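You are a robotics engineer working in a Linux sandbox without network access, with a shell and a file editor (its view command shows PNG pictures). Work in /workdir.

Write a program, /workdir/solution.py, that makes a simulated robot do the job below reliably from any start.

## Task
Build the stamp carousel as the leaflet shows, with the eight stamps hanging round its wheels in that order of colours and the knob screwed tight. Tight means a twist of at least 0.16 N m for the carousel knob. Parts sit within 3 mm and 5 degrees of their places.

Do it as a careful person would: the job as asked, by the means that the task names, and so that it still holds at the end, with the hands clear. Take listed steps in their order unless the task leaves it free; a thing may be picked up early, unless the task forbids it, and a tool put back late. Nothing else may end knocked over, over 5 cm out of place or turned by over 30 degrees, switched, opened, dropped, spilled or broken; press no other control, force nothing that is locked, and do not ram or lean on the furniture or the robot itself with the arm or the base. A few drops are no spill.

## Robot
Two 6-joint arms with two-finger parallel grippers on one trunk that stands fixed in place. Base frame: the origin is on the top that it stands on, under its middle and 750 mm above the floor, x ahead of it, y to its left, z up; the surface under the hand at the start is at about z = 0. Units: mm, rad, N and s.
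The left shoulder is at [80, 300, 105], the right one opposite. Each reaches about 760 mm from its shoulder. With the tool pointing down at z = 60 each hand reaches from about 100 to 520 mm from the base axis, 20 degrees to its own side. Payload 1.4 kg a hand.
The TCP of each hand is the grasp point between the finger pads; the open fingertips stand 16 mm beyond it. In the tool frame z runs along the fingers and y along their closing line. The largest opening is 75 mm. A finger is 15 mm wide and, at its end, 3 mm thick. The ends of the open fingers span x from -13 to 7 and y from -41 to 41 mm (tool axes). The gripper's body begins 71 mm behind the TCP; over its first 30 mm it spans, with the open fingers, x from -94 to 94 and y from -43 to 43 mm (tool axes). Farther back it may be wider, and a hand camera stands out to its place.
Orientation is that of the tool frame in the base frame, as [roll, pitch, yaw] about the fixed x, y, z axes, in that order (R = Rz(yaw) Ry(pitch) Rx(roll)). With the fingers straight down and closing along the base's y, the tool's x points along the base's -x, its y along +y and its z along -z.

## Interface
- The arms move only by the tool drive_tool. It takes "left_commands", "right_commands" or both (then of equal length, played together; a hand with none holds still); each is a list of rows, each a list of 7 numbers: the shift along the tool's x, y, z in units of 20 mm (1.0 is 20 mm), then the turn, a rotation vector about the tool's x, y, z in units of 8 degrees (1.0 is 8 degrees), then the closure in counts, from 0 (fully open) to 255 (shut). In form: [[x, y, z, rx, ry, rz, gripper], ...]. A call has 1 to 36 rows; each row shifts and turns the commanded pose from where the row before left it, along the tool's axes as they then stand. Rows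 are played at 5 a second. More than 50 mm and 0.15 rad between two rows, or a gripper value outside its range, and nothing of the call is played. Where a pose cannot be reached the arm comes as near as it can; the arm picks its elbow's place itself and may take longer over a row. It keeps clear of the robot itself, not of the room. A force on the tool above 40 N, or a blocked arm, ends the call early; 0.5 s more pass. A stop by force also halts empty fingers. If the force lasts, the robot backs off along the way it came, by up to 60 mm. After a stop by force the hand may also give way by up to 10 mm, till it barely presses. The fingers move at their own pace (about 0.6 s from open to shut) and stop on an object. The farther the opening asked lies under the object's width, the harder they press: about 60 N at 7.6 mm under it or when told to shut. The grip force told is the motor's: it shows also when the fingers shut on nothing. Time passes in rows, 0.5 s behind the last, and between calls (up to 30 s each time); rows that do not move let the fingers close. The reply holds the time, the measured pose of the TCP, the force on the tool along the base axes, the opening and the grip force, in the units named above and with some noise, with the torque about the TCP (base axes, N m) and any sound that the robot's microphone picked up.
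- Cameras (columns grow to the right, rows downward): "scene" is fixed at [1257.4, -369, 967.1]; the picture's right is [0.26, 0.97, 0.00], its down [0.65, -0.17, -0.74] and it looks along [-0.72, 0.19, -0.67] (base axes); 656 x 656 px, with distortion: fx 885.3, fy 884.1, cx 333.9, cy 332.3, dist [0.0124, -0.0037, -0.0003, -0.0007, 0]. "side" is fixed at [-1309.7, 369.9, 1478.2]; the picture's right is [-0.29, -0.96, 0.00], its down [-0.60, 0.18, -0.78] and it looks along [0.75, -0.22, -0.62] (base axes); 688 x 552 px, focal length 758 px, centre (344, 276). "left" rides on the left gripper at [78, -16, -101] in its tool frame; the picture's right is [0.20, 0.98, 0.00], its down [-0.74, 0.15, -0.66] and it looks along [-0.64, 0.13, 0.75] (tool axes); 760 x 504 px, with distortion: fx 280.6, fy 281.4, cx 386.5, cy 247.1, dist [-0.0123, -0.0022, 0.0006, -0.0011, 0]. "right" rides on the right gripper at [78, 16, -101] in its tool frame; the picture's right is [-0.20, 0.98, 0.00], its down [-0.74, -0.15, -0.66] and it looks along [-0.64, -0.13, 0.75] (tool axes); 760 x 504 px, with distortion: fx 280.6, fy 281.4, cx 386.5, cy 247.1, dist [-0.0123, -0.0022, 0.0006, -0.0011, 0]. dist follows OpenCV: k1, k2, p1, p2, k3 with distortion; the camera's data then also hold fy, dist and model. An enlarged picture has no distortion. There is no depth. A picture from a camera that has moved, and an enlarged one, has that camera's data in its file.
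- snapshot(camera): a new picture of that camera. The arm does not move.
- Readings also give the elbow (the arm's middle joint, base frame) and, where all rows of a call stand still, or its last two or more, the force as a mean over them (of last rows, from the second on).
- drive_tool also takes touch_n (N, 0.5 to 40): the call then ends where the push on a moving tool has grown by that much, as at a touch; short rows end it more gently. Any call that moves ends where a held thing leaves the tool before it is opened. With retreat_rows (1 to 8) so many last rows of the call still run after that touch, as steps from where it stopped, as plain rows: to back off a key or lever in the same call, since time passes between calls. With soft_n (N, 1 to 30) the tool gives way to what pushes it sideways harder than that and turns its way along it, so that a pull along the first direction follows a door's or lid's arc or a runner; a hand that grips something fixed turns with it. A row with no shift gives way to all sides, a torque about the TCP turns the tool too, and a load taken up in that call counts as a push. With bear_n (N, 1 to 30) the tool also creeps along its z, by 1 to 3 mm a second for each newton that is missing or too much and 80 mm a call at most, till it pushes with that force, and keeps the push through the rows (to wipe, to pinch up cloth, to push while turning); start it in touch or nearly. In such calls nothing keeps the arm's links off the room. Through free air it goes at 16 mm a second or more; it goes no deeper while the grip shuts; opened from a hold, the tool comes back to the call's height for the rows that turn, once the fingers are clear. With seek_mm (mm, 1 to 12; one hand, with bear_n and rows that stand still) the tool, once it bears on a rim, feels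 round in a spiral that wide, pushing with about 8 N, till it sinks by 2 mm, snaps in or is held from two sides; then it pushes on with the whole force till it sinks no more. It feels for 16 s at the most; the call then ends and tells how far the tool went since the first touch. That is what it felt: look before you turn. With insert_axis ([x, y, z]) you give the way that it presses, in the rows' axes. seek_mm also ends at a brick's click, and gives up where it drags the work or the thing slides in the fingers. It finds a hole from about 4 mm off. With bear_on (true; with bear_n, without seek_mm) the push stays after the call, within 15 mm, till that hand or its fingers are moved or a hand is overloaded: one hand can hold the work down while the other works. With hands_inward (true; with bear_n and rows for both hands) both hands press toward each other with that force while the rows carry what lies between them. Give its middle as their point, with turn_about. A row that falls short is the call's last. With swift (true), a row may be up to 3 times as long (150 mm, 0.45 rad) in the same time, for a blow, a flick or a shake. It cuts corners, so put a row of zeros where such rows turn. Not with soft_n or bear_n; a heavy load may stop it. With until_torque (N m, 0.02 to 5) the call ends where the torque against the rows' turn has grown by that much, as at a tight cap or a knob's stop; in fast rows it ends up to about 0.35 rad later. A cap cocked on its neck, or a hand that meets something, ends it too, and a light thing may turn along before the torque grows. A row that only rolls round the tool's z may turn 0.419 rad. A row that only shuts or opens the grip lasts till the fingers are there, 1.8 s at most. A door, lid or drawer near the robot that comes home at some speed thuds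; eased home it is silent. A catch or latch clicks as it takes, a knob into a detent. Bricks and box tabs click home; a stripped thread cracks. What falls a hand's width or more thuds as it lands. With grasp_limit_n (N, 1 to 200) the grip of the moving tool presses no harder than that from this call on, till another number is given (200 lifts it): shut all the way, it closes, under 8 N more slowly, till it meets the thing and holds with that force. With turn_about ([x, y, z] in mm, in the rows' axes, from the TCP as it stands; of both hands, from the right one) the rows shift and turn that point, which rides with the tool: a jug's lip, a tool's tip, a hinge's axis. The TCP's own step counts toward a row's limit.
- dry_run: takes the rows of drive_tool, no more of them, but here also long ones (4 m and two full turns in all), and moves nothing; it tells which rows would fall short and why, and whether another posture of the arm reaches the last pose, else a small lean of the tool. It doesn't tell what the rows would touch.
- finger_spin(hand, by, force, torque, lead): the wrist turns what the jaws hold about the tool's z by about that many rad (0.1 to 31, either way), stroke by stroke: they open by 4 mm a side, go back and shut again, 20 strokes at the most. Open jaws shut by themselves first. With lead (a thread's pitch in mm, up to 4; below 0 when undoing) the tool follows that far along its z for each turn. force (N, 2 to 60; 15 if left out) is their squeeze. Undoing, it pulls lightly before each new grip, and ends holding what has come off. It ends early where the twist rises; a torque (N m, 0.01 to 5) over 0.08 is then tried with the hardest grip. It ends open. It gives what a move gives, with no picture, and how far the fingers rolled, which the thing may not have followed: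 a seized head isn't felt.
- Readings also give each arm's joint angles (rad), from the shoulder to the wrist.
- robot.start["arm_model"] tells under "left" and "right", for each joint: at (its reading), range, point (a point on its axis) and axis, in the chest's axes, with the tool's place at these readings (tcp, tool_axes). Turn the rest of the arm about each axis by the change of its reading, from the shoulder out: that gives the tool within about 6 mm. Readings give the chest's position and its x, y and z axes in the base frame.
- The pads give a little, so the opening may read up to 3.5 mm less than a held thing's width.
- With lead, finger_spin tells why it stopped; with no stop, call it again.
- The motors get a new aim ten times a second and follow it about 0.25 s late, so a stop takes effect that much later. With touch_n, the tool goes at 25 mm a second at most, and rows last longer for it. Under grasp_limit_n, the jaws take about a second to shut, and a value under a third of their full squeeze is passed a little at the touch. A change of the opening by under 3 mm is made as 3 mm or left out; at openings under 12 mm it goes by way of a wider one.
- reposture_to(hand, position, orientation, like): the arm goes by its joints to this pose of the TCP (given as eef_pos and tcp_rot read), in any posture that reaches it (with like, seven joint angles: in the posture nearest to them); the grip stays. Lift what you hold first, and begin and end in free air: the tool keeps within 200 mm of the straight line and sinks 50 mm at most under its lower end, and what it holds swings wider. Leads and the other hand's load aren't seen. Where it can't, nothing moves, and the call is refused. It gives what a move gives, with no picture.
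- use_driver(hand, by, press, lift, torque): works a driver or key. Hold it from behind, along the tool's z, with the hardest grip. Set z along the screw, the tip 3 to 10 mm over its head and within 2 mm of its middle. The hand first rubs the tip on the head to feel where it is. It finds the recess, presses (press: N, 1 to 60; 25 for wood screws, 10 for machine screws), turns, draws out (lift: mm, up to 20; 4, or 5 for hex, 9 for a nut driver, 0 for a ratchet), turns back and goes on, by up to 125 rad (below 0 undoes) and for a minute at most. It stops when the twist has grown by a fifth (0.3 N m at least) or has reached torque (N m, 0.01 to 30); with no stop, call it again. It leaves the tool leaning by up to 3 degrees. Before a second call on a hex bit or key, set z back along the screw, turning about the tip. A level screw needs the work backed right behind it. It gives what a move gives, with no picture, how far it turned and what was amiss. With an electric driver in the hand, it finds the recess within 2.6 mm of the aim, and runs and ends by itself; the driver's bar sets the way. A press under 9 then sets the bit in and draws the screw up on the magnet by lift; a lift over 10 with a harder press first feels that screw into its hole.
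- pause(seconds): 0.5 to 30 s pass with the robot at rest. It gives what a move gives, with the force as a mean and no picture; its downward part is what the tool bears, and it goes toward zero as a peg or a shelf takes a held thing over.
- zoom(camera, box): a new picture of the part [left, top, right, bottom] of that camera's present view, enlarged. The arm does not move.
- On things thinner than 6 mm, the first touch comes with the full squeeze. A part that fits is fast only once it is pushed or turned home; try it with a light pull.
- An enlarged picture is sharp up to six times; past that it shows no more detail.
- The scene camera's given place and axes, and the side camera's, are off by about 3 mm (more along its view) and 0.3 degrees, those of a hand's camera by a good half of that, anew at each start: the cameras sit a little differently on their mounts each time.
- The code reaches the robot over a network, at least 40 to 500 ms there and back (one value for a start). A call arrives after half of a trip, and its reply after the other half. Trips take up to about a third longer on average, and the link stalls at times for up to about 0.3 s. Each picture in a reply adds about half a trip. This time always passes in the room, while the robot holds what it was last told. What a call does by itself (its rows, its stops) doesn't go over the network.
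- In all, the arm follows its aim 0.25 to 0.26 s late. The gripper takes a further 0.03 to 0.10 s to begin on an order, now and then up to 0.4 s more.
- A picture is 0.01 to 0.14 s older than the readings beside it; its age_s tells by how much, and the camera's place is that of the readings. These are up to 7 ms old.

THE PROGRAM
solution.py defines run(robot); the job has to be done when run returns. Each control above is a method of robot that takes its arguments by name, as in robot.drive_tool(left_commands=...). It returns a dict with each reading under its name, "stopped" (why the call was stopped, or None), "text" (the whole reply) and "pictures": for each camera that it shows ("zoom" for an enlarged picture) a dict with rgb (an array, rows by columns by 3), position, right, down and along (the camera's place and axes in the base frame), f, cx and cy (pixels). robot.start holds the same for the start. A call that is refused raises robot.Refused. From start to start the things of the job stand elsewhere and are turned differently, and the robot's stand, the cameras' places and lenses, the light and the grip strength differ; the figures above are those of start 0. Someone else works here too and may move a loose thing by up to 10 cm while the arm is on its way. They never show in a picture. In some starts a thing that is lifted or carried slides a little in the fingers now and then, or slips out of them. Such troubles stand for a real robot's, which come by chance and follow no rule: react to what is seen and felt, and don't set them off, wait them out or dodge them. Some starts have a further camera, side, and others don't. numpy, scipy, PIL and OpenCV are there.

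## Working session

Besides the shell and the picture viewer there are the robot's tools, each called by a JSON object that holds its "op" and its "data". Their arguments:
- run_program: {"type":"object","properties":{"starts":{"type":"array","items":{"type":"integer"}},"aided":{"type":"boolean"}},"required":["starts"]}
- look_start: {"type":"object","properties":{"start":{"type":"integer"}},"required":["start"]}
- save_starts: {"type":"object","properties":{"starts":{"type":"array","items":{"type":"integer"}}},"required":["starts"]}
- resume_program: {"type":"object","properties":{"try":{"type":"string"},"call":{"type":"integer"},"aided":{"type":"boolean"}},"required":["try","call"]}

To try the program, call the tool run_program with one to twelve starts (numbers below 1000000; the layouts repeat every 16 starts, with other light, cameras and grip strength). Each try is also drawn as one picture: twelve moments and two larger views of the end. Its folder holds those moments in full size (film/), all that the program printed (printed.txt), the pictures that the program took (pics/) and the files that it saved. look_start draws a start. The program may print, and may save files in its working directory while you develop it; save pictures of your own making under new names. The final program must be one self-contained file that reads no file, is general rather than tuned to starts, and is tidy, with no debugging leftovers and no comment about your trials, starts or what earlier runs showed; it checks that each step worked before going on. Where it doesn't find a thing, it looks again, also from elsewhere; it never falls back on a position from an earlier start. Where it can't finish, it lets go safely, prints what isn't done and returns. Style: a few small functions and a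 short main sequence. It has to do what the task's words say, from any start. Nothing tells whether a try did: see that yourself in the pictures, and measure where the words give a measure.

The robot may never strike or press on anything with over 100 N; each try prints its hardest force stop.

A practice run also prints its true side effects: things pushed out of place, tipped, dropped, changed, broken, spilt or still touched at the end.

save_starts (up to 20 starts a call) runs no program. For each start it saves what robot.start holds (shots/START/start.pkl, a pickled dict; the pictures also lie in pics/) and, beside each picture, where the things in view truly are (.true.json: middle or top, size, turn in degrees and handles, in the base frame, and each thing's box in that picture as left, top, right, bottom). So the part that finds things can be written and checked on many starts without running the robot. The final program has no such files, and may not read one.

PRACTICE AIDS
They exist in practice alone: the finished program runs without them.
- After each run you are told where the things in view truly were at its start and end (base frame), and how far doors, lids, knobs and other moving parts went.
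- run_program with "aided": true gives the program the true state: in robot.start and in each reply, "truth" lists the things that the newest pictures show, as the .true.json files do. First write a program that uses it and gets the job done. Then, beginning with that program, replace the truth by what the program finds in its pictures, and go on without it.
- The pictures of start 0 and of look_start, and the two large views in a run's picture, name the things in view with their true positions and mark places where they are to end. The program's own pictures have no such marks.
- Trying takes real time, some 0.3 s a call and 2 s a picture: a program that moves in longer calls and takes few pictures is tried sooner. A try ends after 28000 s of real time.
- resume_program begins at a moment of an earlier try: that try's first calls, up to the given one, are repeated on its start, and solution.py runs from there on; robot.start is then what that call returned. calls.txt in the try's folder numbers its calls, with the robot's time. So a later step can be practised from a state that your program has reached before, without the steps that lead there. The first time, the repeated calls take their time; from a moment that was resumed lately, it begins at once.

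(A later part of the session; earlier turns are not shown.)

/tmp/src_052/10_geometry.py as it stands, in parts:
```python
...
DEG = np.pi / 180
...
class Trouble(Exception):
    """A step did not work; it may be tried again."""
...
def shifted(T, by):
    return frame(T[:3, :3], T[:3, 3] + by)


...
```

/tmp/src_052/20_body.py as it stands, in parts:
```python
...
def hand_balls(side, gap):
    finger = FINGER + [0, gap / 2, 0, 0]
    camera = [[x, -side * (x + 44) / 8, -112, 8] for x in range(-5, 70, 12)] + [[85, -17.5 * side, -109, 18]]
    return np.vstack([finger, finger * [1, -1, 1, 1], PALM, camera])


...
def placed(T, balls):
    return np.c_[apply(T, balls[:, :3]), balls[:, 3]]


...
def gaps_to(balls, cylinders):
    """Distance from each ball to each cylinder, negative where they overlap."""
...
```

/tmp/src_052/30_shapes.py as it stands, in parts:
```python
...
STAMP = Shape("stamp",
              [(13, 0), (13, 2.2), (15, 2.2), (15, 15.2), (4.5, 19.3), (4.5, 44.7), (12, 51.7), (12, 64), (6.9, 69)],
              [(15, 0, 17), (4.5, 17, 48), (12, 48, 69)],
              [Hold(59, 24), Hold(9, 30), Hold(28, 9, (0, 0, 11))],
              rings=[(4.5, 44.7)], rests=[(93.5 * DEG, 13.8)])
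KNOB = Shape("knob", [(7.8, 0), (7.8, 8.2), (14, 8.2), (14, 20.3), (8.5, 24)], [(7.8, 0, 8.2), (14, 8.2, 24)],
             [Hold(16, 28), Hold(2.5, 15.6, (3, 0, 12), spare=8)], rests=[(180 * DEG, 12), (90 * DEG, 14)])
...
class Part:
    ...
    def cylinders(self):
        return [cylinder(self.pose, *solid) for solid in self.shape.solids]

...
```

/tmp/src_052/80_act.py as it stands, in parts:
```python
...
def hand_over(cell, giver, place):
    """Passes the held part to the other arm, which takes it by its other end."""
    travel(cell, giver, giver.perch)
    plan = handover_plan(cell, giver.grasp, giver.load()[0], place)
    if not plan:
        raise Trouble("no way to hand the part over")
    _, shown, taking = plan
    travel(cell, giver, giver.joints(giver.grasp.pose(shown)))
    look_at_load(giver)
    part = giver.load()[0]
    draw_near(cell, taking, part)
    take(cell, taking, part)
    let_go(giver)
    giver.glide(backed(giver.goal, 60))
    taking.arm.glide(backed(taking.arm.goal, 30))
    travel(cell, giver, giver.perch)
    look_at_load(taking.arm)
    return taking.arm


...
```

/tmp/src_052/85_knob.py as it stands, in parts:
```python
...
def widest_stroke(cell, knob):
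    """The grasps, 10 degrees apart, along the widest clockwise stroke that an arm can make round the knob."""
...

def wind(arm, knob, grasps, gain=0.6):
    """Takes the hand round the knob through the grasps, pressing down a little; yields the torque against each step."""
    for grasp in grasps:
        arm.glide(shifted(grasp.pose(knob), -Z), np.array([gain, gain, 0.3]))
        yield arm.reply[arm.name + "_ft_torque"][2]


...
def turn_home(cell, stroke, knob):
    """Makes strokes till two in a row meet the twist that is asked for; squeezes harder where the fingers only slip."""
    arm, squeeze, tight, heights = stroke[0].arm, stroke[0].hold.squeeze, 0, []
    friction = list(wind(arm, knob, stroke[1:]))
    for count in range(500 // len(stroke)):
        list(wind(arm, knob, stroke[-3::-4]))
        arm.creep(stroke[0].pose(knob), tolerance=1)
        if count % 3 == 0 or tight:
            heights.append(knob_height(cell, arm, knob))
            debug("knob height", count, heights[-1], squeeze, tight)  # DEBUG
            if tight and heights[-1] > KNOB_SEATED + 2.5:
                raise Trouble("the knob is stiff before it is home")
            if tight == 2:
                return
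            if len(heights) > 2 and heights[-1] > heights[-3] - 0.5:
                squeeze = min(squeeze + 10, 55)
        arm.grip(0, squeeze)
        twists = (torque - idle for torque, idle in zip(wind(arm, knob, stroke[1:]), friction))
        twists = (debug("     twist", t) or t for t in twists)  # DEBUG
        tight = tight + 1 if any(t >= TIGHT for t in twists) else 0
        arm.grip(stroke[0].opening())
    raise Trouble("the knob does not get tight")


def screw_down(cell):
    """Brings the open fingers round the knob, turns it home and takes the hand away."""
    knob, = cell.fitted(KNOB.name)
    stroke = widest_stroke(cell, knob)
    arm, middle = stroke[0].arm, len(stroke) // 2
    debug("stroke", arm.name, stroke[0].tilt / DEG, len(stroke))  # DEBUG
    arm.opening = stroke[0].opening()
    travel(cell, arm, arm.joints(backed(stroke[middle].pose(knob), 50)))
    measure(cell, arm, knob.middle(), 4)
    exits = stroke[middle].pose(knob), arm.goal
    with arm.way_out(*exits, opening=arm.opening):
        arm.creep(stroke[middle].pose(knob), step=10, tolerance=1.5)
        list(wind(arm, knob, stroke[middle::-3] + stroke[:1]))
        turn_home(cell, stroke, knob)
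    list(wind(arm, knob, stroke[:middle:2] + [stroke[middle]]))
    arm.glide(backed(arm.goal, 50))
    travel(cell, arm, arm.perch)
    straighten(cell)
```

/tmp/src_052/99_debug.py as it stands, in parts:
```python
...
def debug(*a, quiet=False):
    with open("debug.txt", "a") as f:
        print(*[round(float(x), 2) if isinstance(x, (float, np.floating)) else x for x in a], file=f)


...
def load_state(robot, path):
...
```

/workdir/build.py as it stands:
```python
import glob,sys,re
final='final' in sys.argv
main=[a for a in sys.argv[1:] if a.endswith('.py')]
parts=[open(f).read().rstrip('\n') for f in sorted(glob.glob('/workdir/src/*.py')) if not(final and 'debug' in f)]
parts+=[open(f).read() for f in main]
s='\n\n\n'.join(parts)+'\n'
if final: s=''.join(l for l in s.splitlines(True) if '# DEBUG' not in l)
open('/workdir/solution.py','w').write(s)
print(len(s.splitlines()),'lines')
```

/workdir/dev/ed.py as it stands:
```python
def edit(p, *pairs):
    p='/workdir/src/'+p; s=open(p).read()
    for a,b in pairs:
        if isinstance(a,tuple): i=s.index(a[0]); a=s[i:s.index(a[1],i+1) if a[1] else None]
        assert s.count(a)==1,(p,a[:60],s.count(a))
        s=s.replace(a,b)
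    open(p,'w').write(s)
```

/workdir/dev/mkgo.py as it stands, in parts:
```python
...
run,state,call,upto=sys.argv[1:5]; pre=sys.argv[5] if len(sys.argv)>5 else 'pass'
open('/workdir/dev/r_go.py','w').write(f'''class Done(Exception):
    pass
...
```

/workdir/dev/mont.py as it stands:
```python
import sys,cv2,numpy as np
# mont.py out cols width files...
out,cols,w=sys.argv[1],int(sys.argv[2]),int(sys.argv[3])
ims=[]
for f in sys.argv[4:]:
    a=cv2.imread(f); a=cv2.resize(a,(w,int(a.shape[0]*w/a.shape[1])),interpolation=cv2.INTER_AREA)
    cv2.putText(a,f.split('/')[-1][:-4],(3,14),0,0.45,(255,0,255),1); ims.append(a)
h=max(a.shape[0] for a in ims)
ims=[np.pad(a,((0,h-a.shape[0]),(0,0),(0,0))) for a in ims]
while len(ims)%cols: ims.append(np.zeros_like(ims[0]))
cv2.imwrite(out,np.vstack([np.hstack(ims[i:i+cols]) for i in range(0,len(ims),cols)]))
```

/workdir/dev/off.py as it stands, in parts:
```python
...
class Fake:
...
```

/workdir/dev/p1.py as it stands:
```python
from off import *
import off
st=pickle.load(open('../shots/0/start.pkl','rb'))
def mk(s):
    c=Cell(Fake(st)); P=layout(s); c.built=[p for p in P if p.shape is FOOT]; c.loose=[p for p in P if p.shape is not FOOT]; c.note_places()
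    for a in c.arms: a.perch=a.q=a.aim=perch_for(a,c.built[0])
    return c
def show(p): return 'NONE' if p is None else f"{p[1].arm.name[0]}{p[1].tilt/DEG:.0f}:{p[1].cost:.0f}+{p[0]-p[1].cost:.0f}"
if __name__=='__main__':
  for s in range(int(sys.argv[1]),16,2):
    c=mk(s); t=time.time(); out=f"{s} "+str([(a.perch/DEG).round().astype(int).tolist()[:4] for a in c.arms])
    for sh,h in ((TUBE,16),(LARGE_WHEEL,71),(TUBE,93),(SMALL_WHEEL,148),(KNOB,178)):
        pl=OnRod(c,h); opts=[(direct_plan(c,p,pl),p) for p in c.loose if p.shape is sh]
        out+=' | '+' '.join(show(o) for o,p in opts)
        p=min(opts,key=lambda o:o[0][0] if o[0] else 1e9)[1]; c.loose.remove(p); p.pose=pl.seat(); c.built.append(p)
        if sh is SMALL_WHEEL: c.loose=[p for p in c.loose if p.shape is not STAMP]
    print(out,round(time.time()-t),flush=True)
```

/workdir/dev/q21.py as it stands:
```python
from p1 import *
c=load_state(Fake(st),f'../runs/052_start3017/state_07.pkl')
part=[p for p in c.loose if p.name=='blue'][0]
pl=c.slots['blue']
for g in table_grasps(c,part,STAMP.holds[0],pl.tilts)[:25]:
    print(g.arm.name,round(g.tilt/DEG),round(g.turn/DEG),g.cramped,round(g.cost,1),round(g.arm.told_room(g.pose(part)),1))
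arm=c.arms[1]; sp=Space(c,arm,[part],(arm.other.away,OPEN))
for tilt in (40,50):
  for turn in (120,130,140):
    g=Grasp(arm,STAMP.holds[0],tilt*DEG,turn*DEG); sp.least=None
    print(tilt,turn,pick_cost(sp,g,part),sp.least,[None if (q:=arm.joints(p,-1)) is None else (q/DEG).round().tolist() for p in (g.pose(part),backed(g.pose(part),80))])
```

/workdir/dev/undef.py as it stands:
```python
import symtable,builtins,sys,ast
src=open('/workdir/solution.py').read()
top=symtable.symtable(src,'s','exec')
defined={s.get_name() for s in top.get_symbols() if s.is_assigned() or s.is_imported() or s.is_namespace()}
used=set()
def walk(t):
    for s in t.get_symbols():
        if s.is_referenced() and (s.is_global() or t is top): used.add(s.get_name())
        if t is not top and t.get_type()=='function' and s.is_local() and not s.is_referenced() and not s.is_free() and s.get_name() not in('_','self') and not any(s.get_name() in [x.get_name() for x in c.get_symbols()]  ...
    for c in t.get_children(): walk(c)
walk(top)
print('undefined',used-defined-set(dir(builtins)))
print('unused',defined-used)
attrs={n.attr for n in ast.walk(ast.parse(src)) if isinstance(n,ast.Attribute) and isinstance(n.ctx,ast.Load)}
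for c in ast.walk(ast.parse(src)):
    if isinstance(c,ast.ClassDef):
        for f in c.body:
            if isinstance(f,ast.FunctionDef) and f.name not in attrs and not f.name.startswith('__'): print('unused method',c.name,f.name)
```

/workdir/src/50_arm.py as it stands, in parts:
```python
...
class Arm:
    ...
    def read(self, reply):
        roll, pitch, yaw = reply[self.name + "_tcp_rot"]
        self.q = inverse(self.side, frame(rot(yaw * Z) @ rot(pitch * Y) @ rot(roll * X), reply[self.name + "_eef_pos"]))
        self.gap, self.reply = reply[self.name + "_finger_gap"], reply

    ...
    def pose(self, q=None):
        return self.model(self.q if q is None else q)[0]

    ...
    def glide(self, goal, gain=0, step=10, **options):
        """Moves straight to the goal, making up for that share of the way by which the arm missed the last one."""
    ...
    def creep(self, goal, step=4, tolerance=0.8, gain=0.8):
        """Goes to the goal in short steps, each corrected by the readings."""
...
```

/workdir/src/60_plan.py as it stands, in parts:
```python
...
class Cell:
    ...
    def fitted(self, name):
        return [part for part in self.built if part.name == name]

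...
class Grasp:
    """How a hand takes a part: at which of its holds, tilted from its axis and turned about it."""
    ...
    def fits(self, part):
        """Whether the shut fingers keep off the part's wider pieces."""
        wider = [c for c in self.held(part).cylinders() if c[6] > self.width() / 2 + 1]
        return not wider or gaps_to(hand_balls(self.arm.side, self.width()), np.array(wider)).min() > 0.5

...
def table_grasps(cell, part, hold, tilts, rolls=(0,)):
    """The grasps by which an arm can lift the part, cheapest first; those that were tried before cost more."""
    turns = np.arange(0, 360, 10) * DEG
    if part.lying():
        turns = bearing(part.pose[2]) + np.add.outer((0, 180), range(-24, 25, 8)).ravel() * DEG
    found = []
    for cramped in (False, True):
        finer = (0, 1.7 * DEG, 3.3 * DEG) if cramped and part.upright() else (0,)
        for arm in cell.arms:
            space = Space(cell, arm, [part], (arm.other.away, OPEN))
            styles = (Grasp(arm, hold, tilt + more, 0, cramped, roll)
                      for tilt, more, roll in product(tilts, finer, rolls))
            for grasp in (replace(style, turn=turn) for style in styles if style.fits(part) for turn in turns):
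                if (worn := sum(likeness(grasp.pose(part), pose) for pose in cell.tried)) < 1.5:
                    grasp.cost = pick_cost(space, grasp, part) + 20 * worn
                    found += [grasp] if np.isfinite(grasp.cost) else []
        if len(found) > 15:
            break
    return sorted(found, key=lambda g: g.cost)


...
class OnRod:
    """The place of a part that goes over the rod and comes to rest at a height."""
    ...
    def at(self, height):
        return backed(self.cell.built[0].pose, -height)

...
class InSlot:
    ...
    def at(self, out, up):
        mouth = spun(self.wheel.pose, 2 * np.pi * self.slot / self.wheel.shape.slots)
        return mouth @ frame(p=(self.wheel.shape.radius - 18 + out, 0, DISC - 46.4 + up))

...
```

```bash
cd /workdir && cat > /tmp/e1.py <<'EOF'
import sys; sys.path.insert(0,'/workdir/dev')
from ed import edit
edit('60_plan.py',
 ('''            styles = (Grasp(arm, hold, tilt + more, 0, cramped, roll)
''','''            styles = (Grasp(arm, hold, tilt + more, 2 * more, cramped, roll)
'''),
 ('''            for grasp in (replace(style, turn=turn) for style in styles if style.fits(part) for turn in turns):
''','''            for grasp in (replace(s, turn=s.turn + turn) for s in styles if s.fits(part) for turn in turns):
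'''))
edit('80_act.py',
 ('''        if not plan:
            raise Trouble(f"{', '.join(places)}''','''        if not plan:
            cell.tried = []
            raise Trouble(f"{', '.join(places)}'''))
EOF
python3 /tmp/e1.py; python3 build.py; cd dev; python3 q21.py | head -12; cd ..; ls runs/052_start3015/pics | wc -l; ls runs/052_start3015/pics | head -30; ls runs/052_start3015/film; grep -il leaflet dev/*.py | head; ls dev/*.png dev/*.jpg pics 2>/dev/null | head -40
```

```text
2149 lines
right 50 120 False 10.1 4.4
right 53 117 True 21.3 5.8
right 52 113 True 22.6 3.4
right 50 120 True 23.8 7.4
right 50 110 False 26.5 -1.7
right 50 110 True 30.1 1.1
right 42 123 True 30.4 3.3
right 43 127 True 31.5 7.9
right 53 107 True 34.0 -0.4
right 43 117 True 35.8 0.1
right 52 103 True 40.5 -2.5
right 50 100 False 41.9 -7.0
464
000_left.json
000_left.png
000_right.json
000_right.png
000_scene.json
000_scene.png
000_side.json
000_side.png
002_zoom.json
002_zoom.png
004_zoom.json
004_zoom.png
007_zoom.json
007_zoom.png
010_zoom.json
010_zoom.png
012_zoom.json
012_zoom.png
015_zoom.json
015_zoom.png
017_zoom.json
017_zoom.png
021_zoom.json
021_zoom.png
024_zoom.json
024_zoom.png
026_zoom.json
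026_zoom.png
029_zoom.json
029_zoom.png
00_0s.png
01_33s.png
02_79s.png
03_155s.png
04_228s.png
05_349s.png
06_535s.png
07_743s.png
08_965s.png
09_1129s.png
10_1318s.png
11_1472s.png
dev/p7.py
pics:
```

```bash
cd /workdir && python3 dev/mont.py /tmp/m1.png 4 400 $(for s in 0 1 2 3 4 5 6 7 8 9 10 11 12 13 14 15; do ls shots/$s/pics/*scene.png; done) && ls shots/1/pics
```

```text
000_left.json
000_left.png
000_left.true.json
000_right.json
000_right.png
000_right.true.json
000_scene.json
000_scene.png
000_scene.true.json
000_side.json
000_side.png
000_side.true.json
```

View /tmp/m1.png

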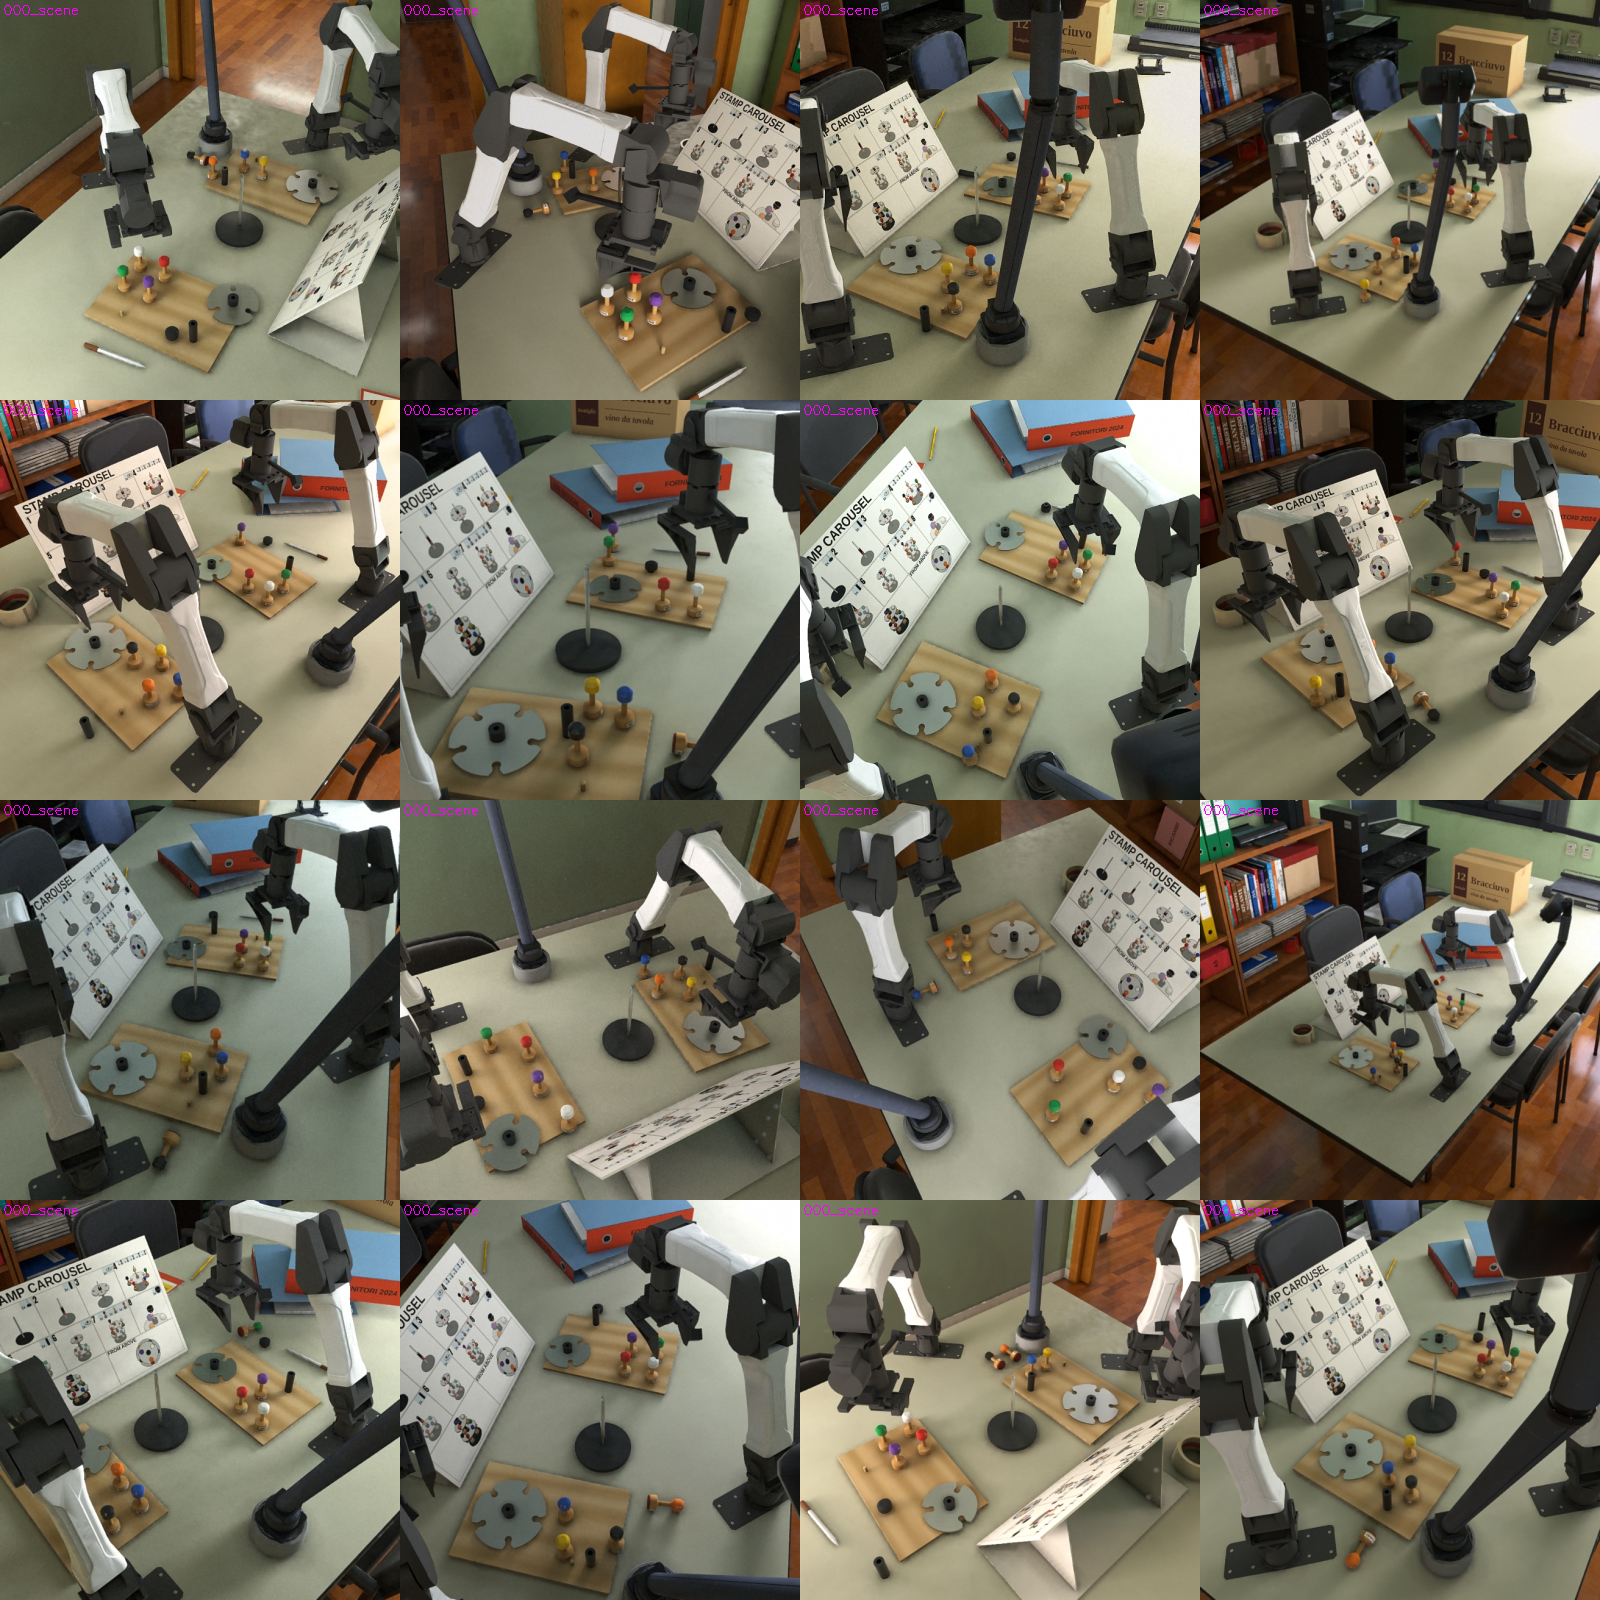

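```bash
cd /workdir && cat > /tmp/c.py <<'EOF'
import cv2,numpy as np
pos={1:(737,226),2:(928,179),3:(1372,187),5:(518,580),6:(916,574),7:(1380,569),8:(123,953),10:(1130,990),12:(147,1352),13:(508,1362),15:(1385,1376)}
out=[]
for s,(x,y) in pos.items():
    im=cv2.imread(f'shots/{s}/pics/000_scene.png'); k=im.shape[1]/400
    u,v=int(x%400*k),int(y%400*k); r=32
    c=cv2.resize(im[v-r:v+r,u-r:u+r],(300,300),interpolation=cv2.INTER_CUBIC)
    c=np.clip(c*(230/np.percentile(c,90)),0,255).astype(np.uint8)
    cv2.putText(c,str(s),(5,25),0,0.9,(255,0,255),2); out.append(c)
out.append(out[0]*0)
cv2.imwrite('/tmp/m1.png',np.vstack([np.hstack(out[i:i+4]) for i in (0,4,8)]))
EOF
python3 /tmp/c.py
```

```text
(no output)
```

View /tmp/m1.png

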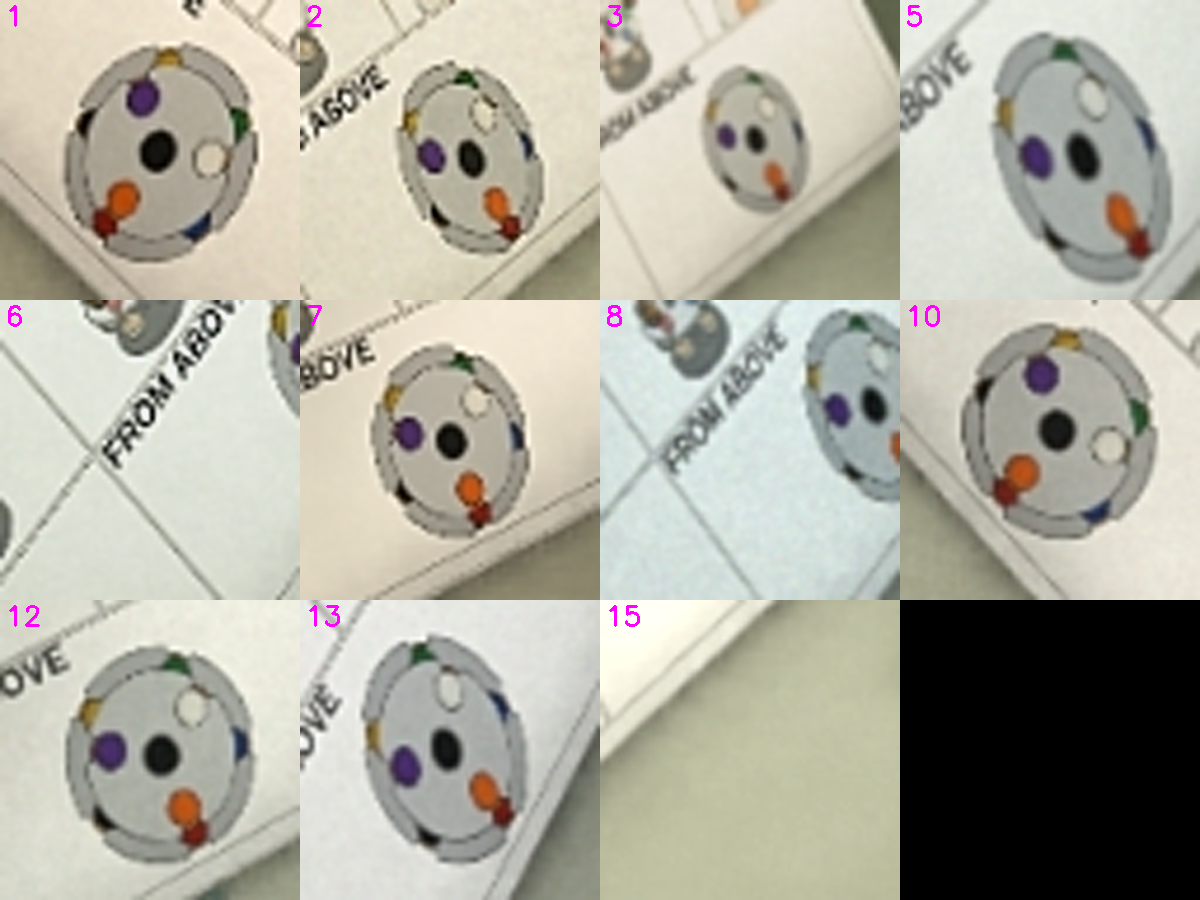

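```bash
cd /workdir && grep -n "^plan small" -A42 runs/052_start3015/debug.txt | grep -v "route\|crept" | cut -c1-330 | head -40; grep truth runs/052_start3015/debug.txt | grep -o "small[^ ]* [^ ]* [^ ]*\|large[^ ]* [^ ]* [^ ]*" | grep small | uniq -c | tail -22
```

```text
332:plan small wheel -26.62 right (17, 24) 30.0 50.0 False
335-spot right [0.93] [-1.76 -2.06  1.53] in hand [ 0.6  -2.73 90.97] [0.42 0.   0.  ]
338-spot right [0.97] [-0.07  2.03 -0.56] in hand [ 3.31  0.35 46.95] [0.47 0.   0.  ]
340-spot right [0.95] [ 0.21  0.31 -0.47] in hand [ 3.26 -0.88 14.37] [0.7 0.  0. ]
341-gripped right 22.0 24 20.9 off [-1.67  0.24 -0.59]
342-load right 0.9 [0.7  0.93 0.42] [ 0.45 -0.15  0.52]
344-measure right [0.87 0.78 0.92 0.81] [-0.6  0.4  0.3  0.1  0.1  0. ] [-0.04] [ 0.1 -2.8  1.5  0.6  0.4 -0. ] [ 1.5  2.  -2.4 -0.7  0.8 -0.4]
345-   truth carousel[314, -4, 91]t0y-94 spacer[313, -4, 123]t0y80 large[314, -3, 84]t0y-24 urgent[292, -51, 65]t0y-80 shipped[353, -38, 65]t0y-98 checked[359, 23, 65]t0y-94 draft[303, 48, 65]t1y-80 void[262, 3, 65]t1y118 spacer[314, -3, 46]t0y101 small[306, -2, 211]t1y-144
346-over the rod [-8.06  1.41 17.96] [0.34 1.53]
348-measure right [0.9  0.79 0.93 0.83] [-0.9  0.3  0.6  0.   0.2 -0. ] [-0.04] [-0.1 -0.3  0.4  0.  -0.  -0. ] [ 1.5  2.3 -2.7 -0.7  0.8 -0.3]
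349-   truth carousel[314, -4, 91]t0y-94 spacer[313, -4, 123]t0y80 large[314, -3, 84]t0y-24 urgent[292, -51, 65]t0y-80 shipped[353, -38, 65]t0y-98 checked[359, 23, 65]t0y-94 draft[303, 48, 65]t1y-80 void[262, 3, 65]t1y118 spacer[314, -3, 46]t0y101 small[313, -3, 197]t1y-144
350-over the rod [-0.92  0.29  4.23] [0.77 1.09]
352-measure right [0.89 0.78 0.94 0.88] [-0.3  0.5  0.5  0.2  0.1 -0. ] [0.01] [-0.1  0.5  0.4  0.  -0.   0. ] [ 1.5  2.  -3.  -0.7  0.9 -0.4]
353-   truth carousel[314, -4, 91]t0y-94 spacer[313, -4, 123]t0y80 large[314, -3, 84]t0y-24 urgent[292, -51, 65]t0y-80 shipped[353, -38, 65]t0y-98 checked[359, 23, 65]t0y-94 draft[303, 48, 65]t1y-80 void[262, 3, 65]t1y118 spacer[314, -3, 46]t0y101 small[314, -4, 185]t1y-144
354-over the rod [-0.08 -0.08 -8.13] [1.03 1.24]
355-measure right [0.93 0.83 0.   0.  ] [0.07] [0.2] [-0.2 -0.8 -0.4 -0.1  0.1  0. ] [ 1.3  2.8 -2.6 -0.6  0.8 -0.4]
356-   truth carousel[314, -4, 91]t0y-94 spacer[313, -4, 123]t0y80 large[314, -3, 84]t0y-24 urgent[292, -51, 65]t0y-80 shipped[353, -38, 65]t0y-98 checked[359, 23, 65]t0y-94 draft[303, 48, 65]t1y-80 void[262, 3, 65]t1y118 spacer[314, -3, 46]t0y101 small[314, -4, 161]t0y-144
357-   CHECK small wheel 0.93 0.87 [-0.02 -0.02  0.02] [0.01 0.03 0.01]
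359-=== state 10 call 545 time 646.6 719.8 real 1027
360-plan orange 16.24 right (59, 24) 50.0 60.0 False
364-spot right [0.85] [-1.35  1.64 -0.01] in hand [ 17.94  -0.52 105.56] [0.  0.3 0. ]
367-spot right [0.83] [ 1.75 -1.1   0.23] in hand [18.37 -2.3  56.21] [0. 0. 0.]
369-spot right [0.85] [-1.42  1.04 -0.42] in hand [19.3   0.31 24.52] [0. 0. 0.]
370-gripped right 22.9 24 21.2 off [0.42 0.6  0.19]
371-load right 0.84 [0.42 0.63 0.05] [-0.08 -1.21 -0.08]
      1 small[306, -2, 211]t1y-144
      1 small[313, -3, 197]t1y-144
      1 small[314, -4, 185]t1y-144
      3 small[314, -4, 161]t0y-144
      4 small[314, -4, 161]t0y-145
      5 small[314, -4, 161]t0y-148
      6 small[314, -4, 161]t0y-147
      4 small[313, -4, 161]t0y-147
      1 small[314, -4, 161]t0y-142
      1 small[314, -4, 161]t0y-139
      1 small[314, -4, 161]t0y-123
      1 small[314, -4, 161]t0y-120
      1 small[314, -4, 161]t0y-119
      3 small[314, -3, 161]t0y-114
```

```bash
cd /workdir && grep -n "^stroke" -A2000 runs/052_start3015/debug.txt | grep "stroke\|knob height\|truth" | sed -E 's/.*truth.*(large[^ ]* [^ ]* [^ ]*).*(small[^ ]* [^ ]* [^ ]*).*(carousel[^ ]* [^ ]* [^ ]*)$/      \1 \2 \3/' | cut -c1-150; for d in runs/052_*; do grep "^stroke" $d/debug.txt; grep truth $d/debug.txt | grep -o "small[^ ]* [^ ]* [^ ]*" | sed 's/.*y//' | uniq | tr '\n' ' '; echo; done
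```

```text
503:stroke left 35.0 13
      large[314, -3, 84]t0y-24 small[313, -4, 161]t0y-147 carousel[313, -4, 191]t0y-18
      large[314, -3, 84]t0y-24 small[313, -4, 161]t0y-147 carousel[313, -4, 191]t0y-18
512-knob height 0 177.95 25 0
      large[314, -3, 84]t0y-24 small[314, -4, 161]t0y-142 carousel[313, -3, 190]t0y-19
555-knob height 3 177.2 25 0
      large[314, -3, 84]t0y-24 small[314, -4, 161]t0y-139 carousel[313, -3, 189]t0y-22
598-knob height 6 176.08 25 0
      large[314, -2, 84]t0y-24 small[314, -4, 161]t0y-123 carousel[313, -3, 188]t0y-21
641-knob height 9 175.52 25 0
      large[313, -2, 84]t0y-23 small[314, -4, 161]t0y-120 carousel[313, -3, 187]t0y-22
684-knob height 12 174.75 25 0
      large[313, -2, 84]t0y-23 small[314, -4, 161]t0y-119 carousel[313, -3, 186]t0y-25
727-knob height 15 173.58 25 0
      large[313, -2, 84]t0y-23 small[314, -3, 161]t0y-114 carousel[314, -3, 185]t0y-8
768-knob height 18 172.19 25 1
      large[313, -2, 84]t0y-23 small[314, -3, 161]t0y-114 carousel[314, -3, 185]t0y-13
774-knob height 19 172.37 25 2
      large[313, -2, 84]t0y-23 small[314, -3, 161]t0y-114 carousel[314, -3, 185]t0y-13
stroke right 35.0 13
-48 -49 -48 -49 -50 
stroke left 35.0 13
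-144 -145 -148 -147 -142 -139 -123 -120 -119 -114 
stroke left 30.0 13
-4 -5 
stroke left 35.0 13
-54 -53 -54 -55 -56 -57 
stroke right 35.0 13
48 49 48 49 48 
```

```bash
cd /workdir/dev; cat > q22.py <<'EOF'
from p1 import *
for run in ('052_start3015','052_start3010','052_start3017','052_start3018','052_start3023'):
    c=load_state(Fake(st),f'../runs/{run}/state_14.pkl')
    knob,=c.fitted('knob'); s=widest_stroke(c,knob); arm=s[0].arm
    print(run,arm.name,s[0].tilt/DEG,len(s))
    blocks=np.vstack([p.cylinders() for p in c.built if p.shape is STAMP or p.shape.slots])
    for h in (178.7,171.5):
        k=Part(KNOB,OnRod(c,0).at(h))
        k.pose[:3,:3]=knob.pose[:3,:3]
        for gap in (28,44):
            print('  ',h,gap,np.array([gaps_to(placed(g.pose(k),hand_balls(arm.side,gap)),blocks).min() for g in s]).round(1))
EOF
python3 q22.py; ls ../runs/052_start3015/dbg | tail -14
```

```text
052_start3015 left 35.0 13
   178.7 28 [13.5 13.5 13.2 12.7 12.8 13.5 13.5 13.5 13.5 12.9 12.7 13.  13.5]
   178.7 44 [10.2 10.6  9.2  8.7  8.7  9.4 10.9 11.5  9.7  8.8  8.7  9.  10.2]
   171.5 28 [6.7 6.7 6.7 6.7 6.7 6.7 6.7 6.7 6.7 6.7 6.7 6.7 6.7]
   171.5 44 [5.1 5.9 3.3 2.1 2.2 3.6 5.5 6.1 4.2 2.4 2.  2.8 5.1]
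052_start3010 right 35.0 13
   178.7 28 [13.5 13.3 12.7 12.7 13.3 13.5 13.5 13.5 13.  12.7 12.9 13.5 13.5]
   178.7 44 [11.   9.4  8.7  8.7  9.2 10.5 12.   9.9  8.9  8.7  8.9  9.9 11. ]
   171.5 28 [6.7 6.7 6.7 6.7 6.7 6.7 6.7 6.7 6.7 6.7 6.7 6.7 6.7]
   171.5 44 [6.5 3.7 2.2 2.1 3.2 5.1 6.5 4.5 2.6 2.  2.6 4.6 6.5]
052_start3017 left 29.999999999999996 13
   178.7 28 [13.6 13.3 12.8 12.8 13.5 13.6 13.6 13.6 13.4 12.8 12.8 13.4 13.6]
   178.7 44 [11.   9.4  8.8  8.8  9.3 10.7 12.5 10.5  9.2  8.8  8.9  9.5 11. ]
   171.5 28 [6.8 6.8 6.8 6.8 6.8 6.8 6.8 6.8 6.8 6.8 6.8 6.8 6.8]
   171.5 44 [6.4 3.6 2.2 2.1 3.3 5.  6.5 4.8 3.1 2.1 2.3 3.9 6.4]
052_start3018 left 35.0 13
   178.7 28 [13.5 13.5 13.2 12.7 12.8 13.5 13.5 13.5 12.8 12.7 13.2 13.5 13.5]
   178.7 44 [12.4 10.3  9.   8.7  8.8  9.6 11.3  9.6  8.8  8.7  9.  10.2 12.4]
   171.5 28 [6.7 6.7 6.7 6.7 6.7 6.7 6.7 6.7 6.7 6.7 6.7 6.7 6.7]
   171.5 44 [6.7 4.8 2.9 2.  2.3 4.1 7.  4.1 2.4 2.  2.9 4.8 6.7]
052_start3023 right 35.0 13
   178.7 28 [12.7 13.3 13.5 13.5 12.9 12.7 13.  13.5 13.5 13.5 13.4 12.8 12.7]
   178.7 44 [ 8.7  9.3 10.9  9.9  8.9  8.7  8.9  9.9 11.8 10.6  9.2  8.7  8.7]
   171.5 28 [6.7 6.7 6.7 6.7 6.7 6.7 6.7 6.7 6.7 6.7 6.7 6.7 6.7]
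   171.5 44 [2.2 3.6 6.3 4.7 2.6 2.  2.6 4.5 6.4 5.2 3.3 2.1 2.2]
201_measure.jpg
202_measure.jpg
203_measure.jpg
204_measure.jpg
205_measure.jpg
206_measure.jpg
207_measure.jpg
208_measure.jpg
209_measure.jpg
210_measure.jpg
211_measure.jpg
212_measure.jpg
213_measure.jpg
214_measure.jpg
```

```bash
cd /workdir && for d in runs/052_* runs/047_start2008 runs/047_start2020; do echo $d; python3 - $d <<'EOF'
import sys,re
L=open(sys.argv[1]+'/debug.txt').read().split('\nstroke')[-1].splitlines()
S=[];cur=[]
for l in L:
    if 'twist' in l: cur.append(float(l.split()[-1]))
    elif cur: S.append(cur);cur=[]
if cur:S.append(cur)
print(len(S),'free max',max(max(s) for s in S[:-3]),'min',min(min(s) for s in S[:-3]),'last',S[-3:])
EOF
done
```

```text
runs/052_start3010
20 free max 0.11 min -0.1 last [[0.02, 0.01, 0.05, -0.04, 0.02, 0.02, 0.08, 0.04, 0.08, 0.09, 0.03, 0.03], [0.05, 0.12, 0.19, 0.21, 0.28], [0.18, 0.06, 0.31]]
runs/052_start3015
19 free max 0.09 min -0.06 last [[0.05, -0.01, 0.06, 0.08, 0.02, 0.07, 0.04, 0.04, 0.05, 0.01, -0.01, 0.01], [0.06, 0.06, 0.05, 0.04, 0.01, 0.0, 0.04, 0.1, 0.2, 0.26], [0.52]]
runs/052_start3017
20 free max 0.1 min -0.08 last [[-0.01, 0.01, -0.05, 0.02, 0.05, 0.04, 0.02, -0.01, 0.07, -0.03, 0.07, 0.12], [0.25, 0.37], [0.28]]
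runs/052_start3018
20 free max 0.1 min -0.08 last [[0.0, 0.06, 0.0, 0.05, 0.07, 0.08, 0.03, 0.01, 0.0, 0.03, 0.09, 0.13], [0.19, 0.24, 0.38], [0.23, 0.25]]
runs/052_start3023
20 free max 0.12 min -0.05 last [[-0.02, 0.06, 0.06, 0.03, 0.06, 0.05, 0.0, 0.03, 0.02, 0.03, 0.02, 0.06], [0.09, 0.25], [0.23, 0.39]]
runs/047_start2008
20 free max 0.12 min -0.01 last [[-0.01, 0.02, 0.01, 0.06, 0.09, 0.09, 0.01, -0.01, 0.01, 0.05, 0.07, 0.06], [0.16, 0.13, 0.23, 0.63], [0.35]]
runs/047_start2020
23 free max 0.11 min -0.06 last [[-0.05, 0.01, -0.04, -0.02, -0.02, 0.01, 0.0, -0.02, -0.05, 0.03], [0.02, 0.03, 0.03, 0.01, 0.05, 0.04, 0.25, 0.1, 0.29], [0.31]]
```

```bash
cd /workdir && cat > /tmp/e1.py <<'EOF'
import sys; sys.path.insert(0,'/workdir/dev')
from ed import edit
edit('85_knob.py',
 ('''def wind(arm, knob, grasps, gain=0.6):
    """Takes the hand round the knob through the grasps, pressing down a little; yields the torque against each step."""
    for grasp in grasps:
        arm.glide(shifted(grasp.pose(knob), -Z), np.array([gain, gain, 0.3]))
        yield arm.reply[arm.name + "_ft_torque"][2]
''','''def wind(arm, knob, grasps, up=-1):
    """Takes the hand round the knob through the grasps, pressing down a little; yields the torque against each step."""
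    for grasp in grasps:
        arm.glide(shifted(grasp.pose(knob), up * Z), np.array([0.6, 0.6, 0.3]))
        yield arm.reply[arm.name + "_ft_torque"][2]


def swing_round(arm, knob, grasps):
    """Takes the open hand round the knob, high enough to pass over the stamps."""
    arm.glide(shifted(arm.goal, 6 * Z))
    list(wind(arm, knob, grasps, up=6))
'''),
 ('''        list(wind(arm, knob, stroke[-3::-4]))
''','''        swing_round(arm, knob, stroke[-3::-4])
'''),
 ('''        list(wind(arm, knob, stroke[middle::-3] + stroke[:1]))
''','''        swing_round(arm, knob, stroke[middle::-3])
'''),
 ('''    friction = list(wind(arm, knob, stroke[1:]))
''','''    arm.creep(stroke[0].pose(knob), tolerance=1)
    friction = list(wind(arm, knob, stroke[1:]))
'''),
 ('''    list(wind(arm, knob, stroke[:middle:2] + [stroke[middle]]))
''','''    swing_round(arm, knob, stroke[:middle:2] + [stroke[middle]])
'''))
EOF
python3 /tmp/e1.py; sed -n '/^def wind/,$p' src/85_knob.py
```

```text
def wind(arm, knob, grasps, up=-1):
    """Takes the hand round the knob through the grasps, pressing down a little; yields the torque against each step."""
    for grasp in grasps:
        arm.glide(shifted(grasp.pose(knob), up * Z), np.array([0.6, 0.6, 0.3]))
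        yield arm.reply[arm.name + "_ft_torque"][2]


def swing_round(arm, knob, grasps):
    """Takes the open hand round the knob, high enough to pass over the stamps."""
    arm.glide(shifted(arm.goal, 6 * Z))
    list(wind(arm, knob, grasps, up=6))


def knob_height(cell, arm, knob):
    """Looks how far down the rod the knob has got."""
    rod = OnRod(cell, 0)
    height = apply(inv(rod.seat()), measure(cell, arm, knob.middle(), 1.5, [knob])[0].at(0))[2]
    knob.pose = rod.at(height)
    return height


def turn_home(cell, stroke, knob):
    """Makes strokes till two in a row meet the twist that is asked for; squeezes harder where the fingers only slip."""
    arm, squeeze, tight, heights = stroke[0].arm, stroke[0].hold.squeeze, 0, []
    arm.creep(stroke[0].pose(knob), tolerance=1)
    friction = list(wind(arm, knob, stroke[1:]))
    for count in range(500 // len(stroke)):
        swing_round(arm, knob, stroke[-3::-4])
        arm.creep(stroke[0].pose(knob), tolerance=1)
        if count % 3 == 0 or tight:
            heights.append(knob_height(cell, arm, knob))
            debug("knob height", count, heights[-1], squeeze, tight)  # DEBUG
            if tight and heights[-1] > KNOB_SEATED + 2.5:
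                raise Trouble("the knob is stiff before it is home")
            if tight == 2:
                return
            if len(heights) > 2 and heights[-1] > heights[-3] - 0.5:
                squeeze = min(squeeze + 10, 55)
        arm.grip(0, squeeze)
        twists = (torque - idle for torque, idle in zip(wind(arm, knob, stroke[1:]), friction))
        twists = (debug("     twist", t) or t for t in twists)  # DEBUG
        tight = tight + 1 if any(t >= TIGHT for t in twists) else 0
        arm.grip(stroke[0].opening())
    raise Trouble("the knob does not get tight")


def screw_down(cell):
    """Brings the open fingers round the knob, turns it home and takes the hand away."""
    knob, = cell.fitted(KNOB.name)
    stroke = widest_stroke(cell, knob)
    arm, middle = stroke[0].arm, len(stroke) // 2
    debug("stroke", arm.name, stroke[0].tilt / DEG, len(stroke))  # DEBUG
    arm.opening = stroke[0].opening()
    travel(cell, arm, arm.joints(backed(stroke[middle].pose(knob), 50)))
    measure(cell, arm, knob.middle(), 4)
    exits = stroke[middle].pose(knob), arm.goal
    with arm.way_out(*exits, opening=arm.opening):
        arm.creep(stroke[middle].pose(knob), step=10, tolerance=1.5)
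        swing_round(arm, knob, stroke[middle::-3])
        turn_home(cell, stroke, knob)
    swing_round(arm, knob, stroke[:middle:2] + [stroke[middle]])
    arm.glide(backed(arm.goal, 50))
    travel(cell, arm, arm.perch)
    straighten(cell)
```

```bash
cd /workdir && python3 build.py; python3 dev/undef.py | tail -2; rm -rf /tmp/src_055; cp -r src /tmp/src_055
python3 -c "print([n%16 for n in (4005,4006,4014,4008,4013)])"; df -h /workdir | tail -1
```

```text
2156 lines
undefined set()
unused {'run', 'load_state'}
[5, 6, 14, 8, 13]
/dev/vda        252G  8.3G   73G  11% /
```

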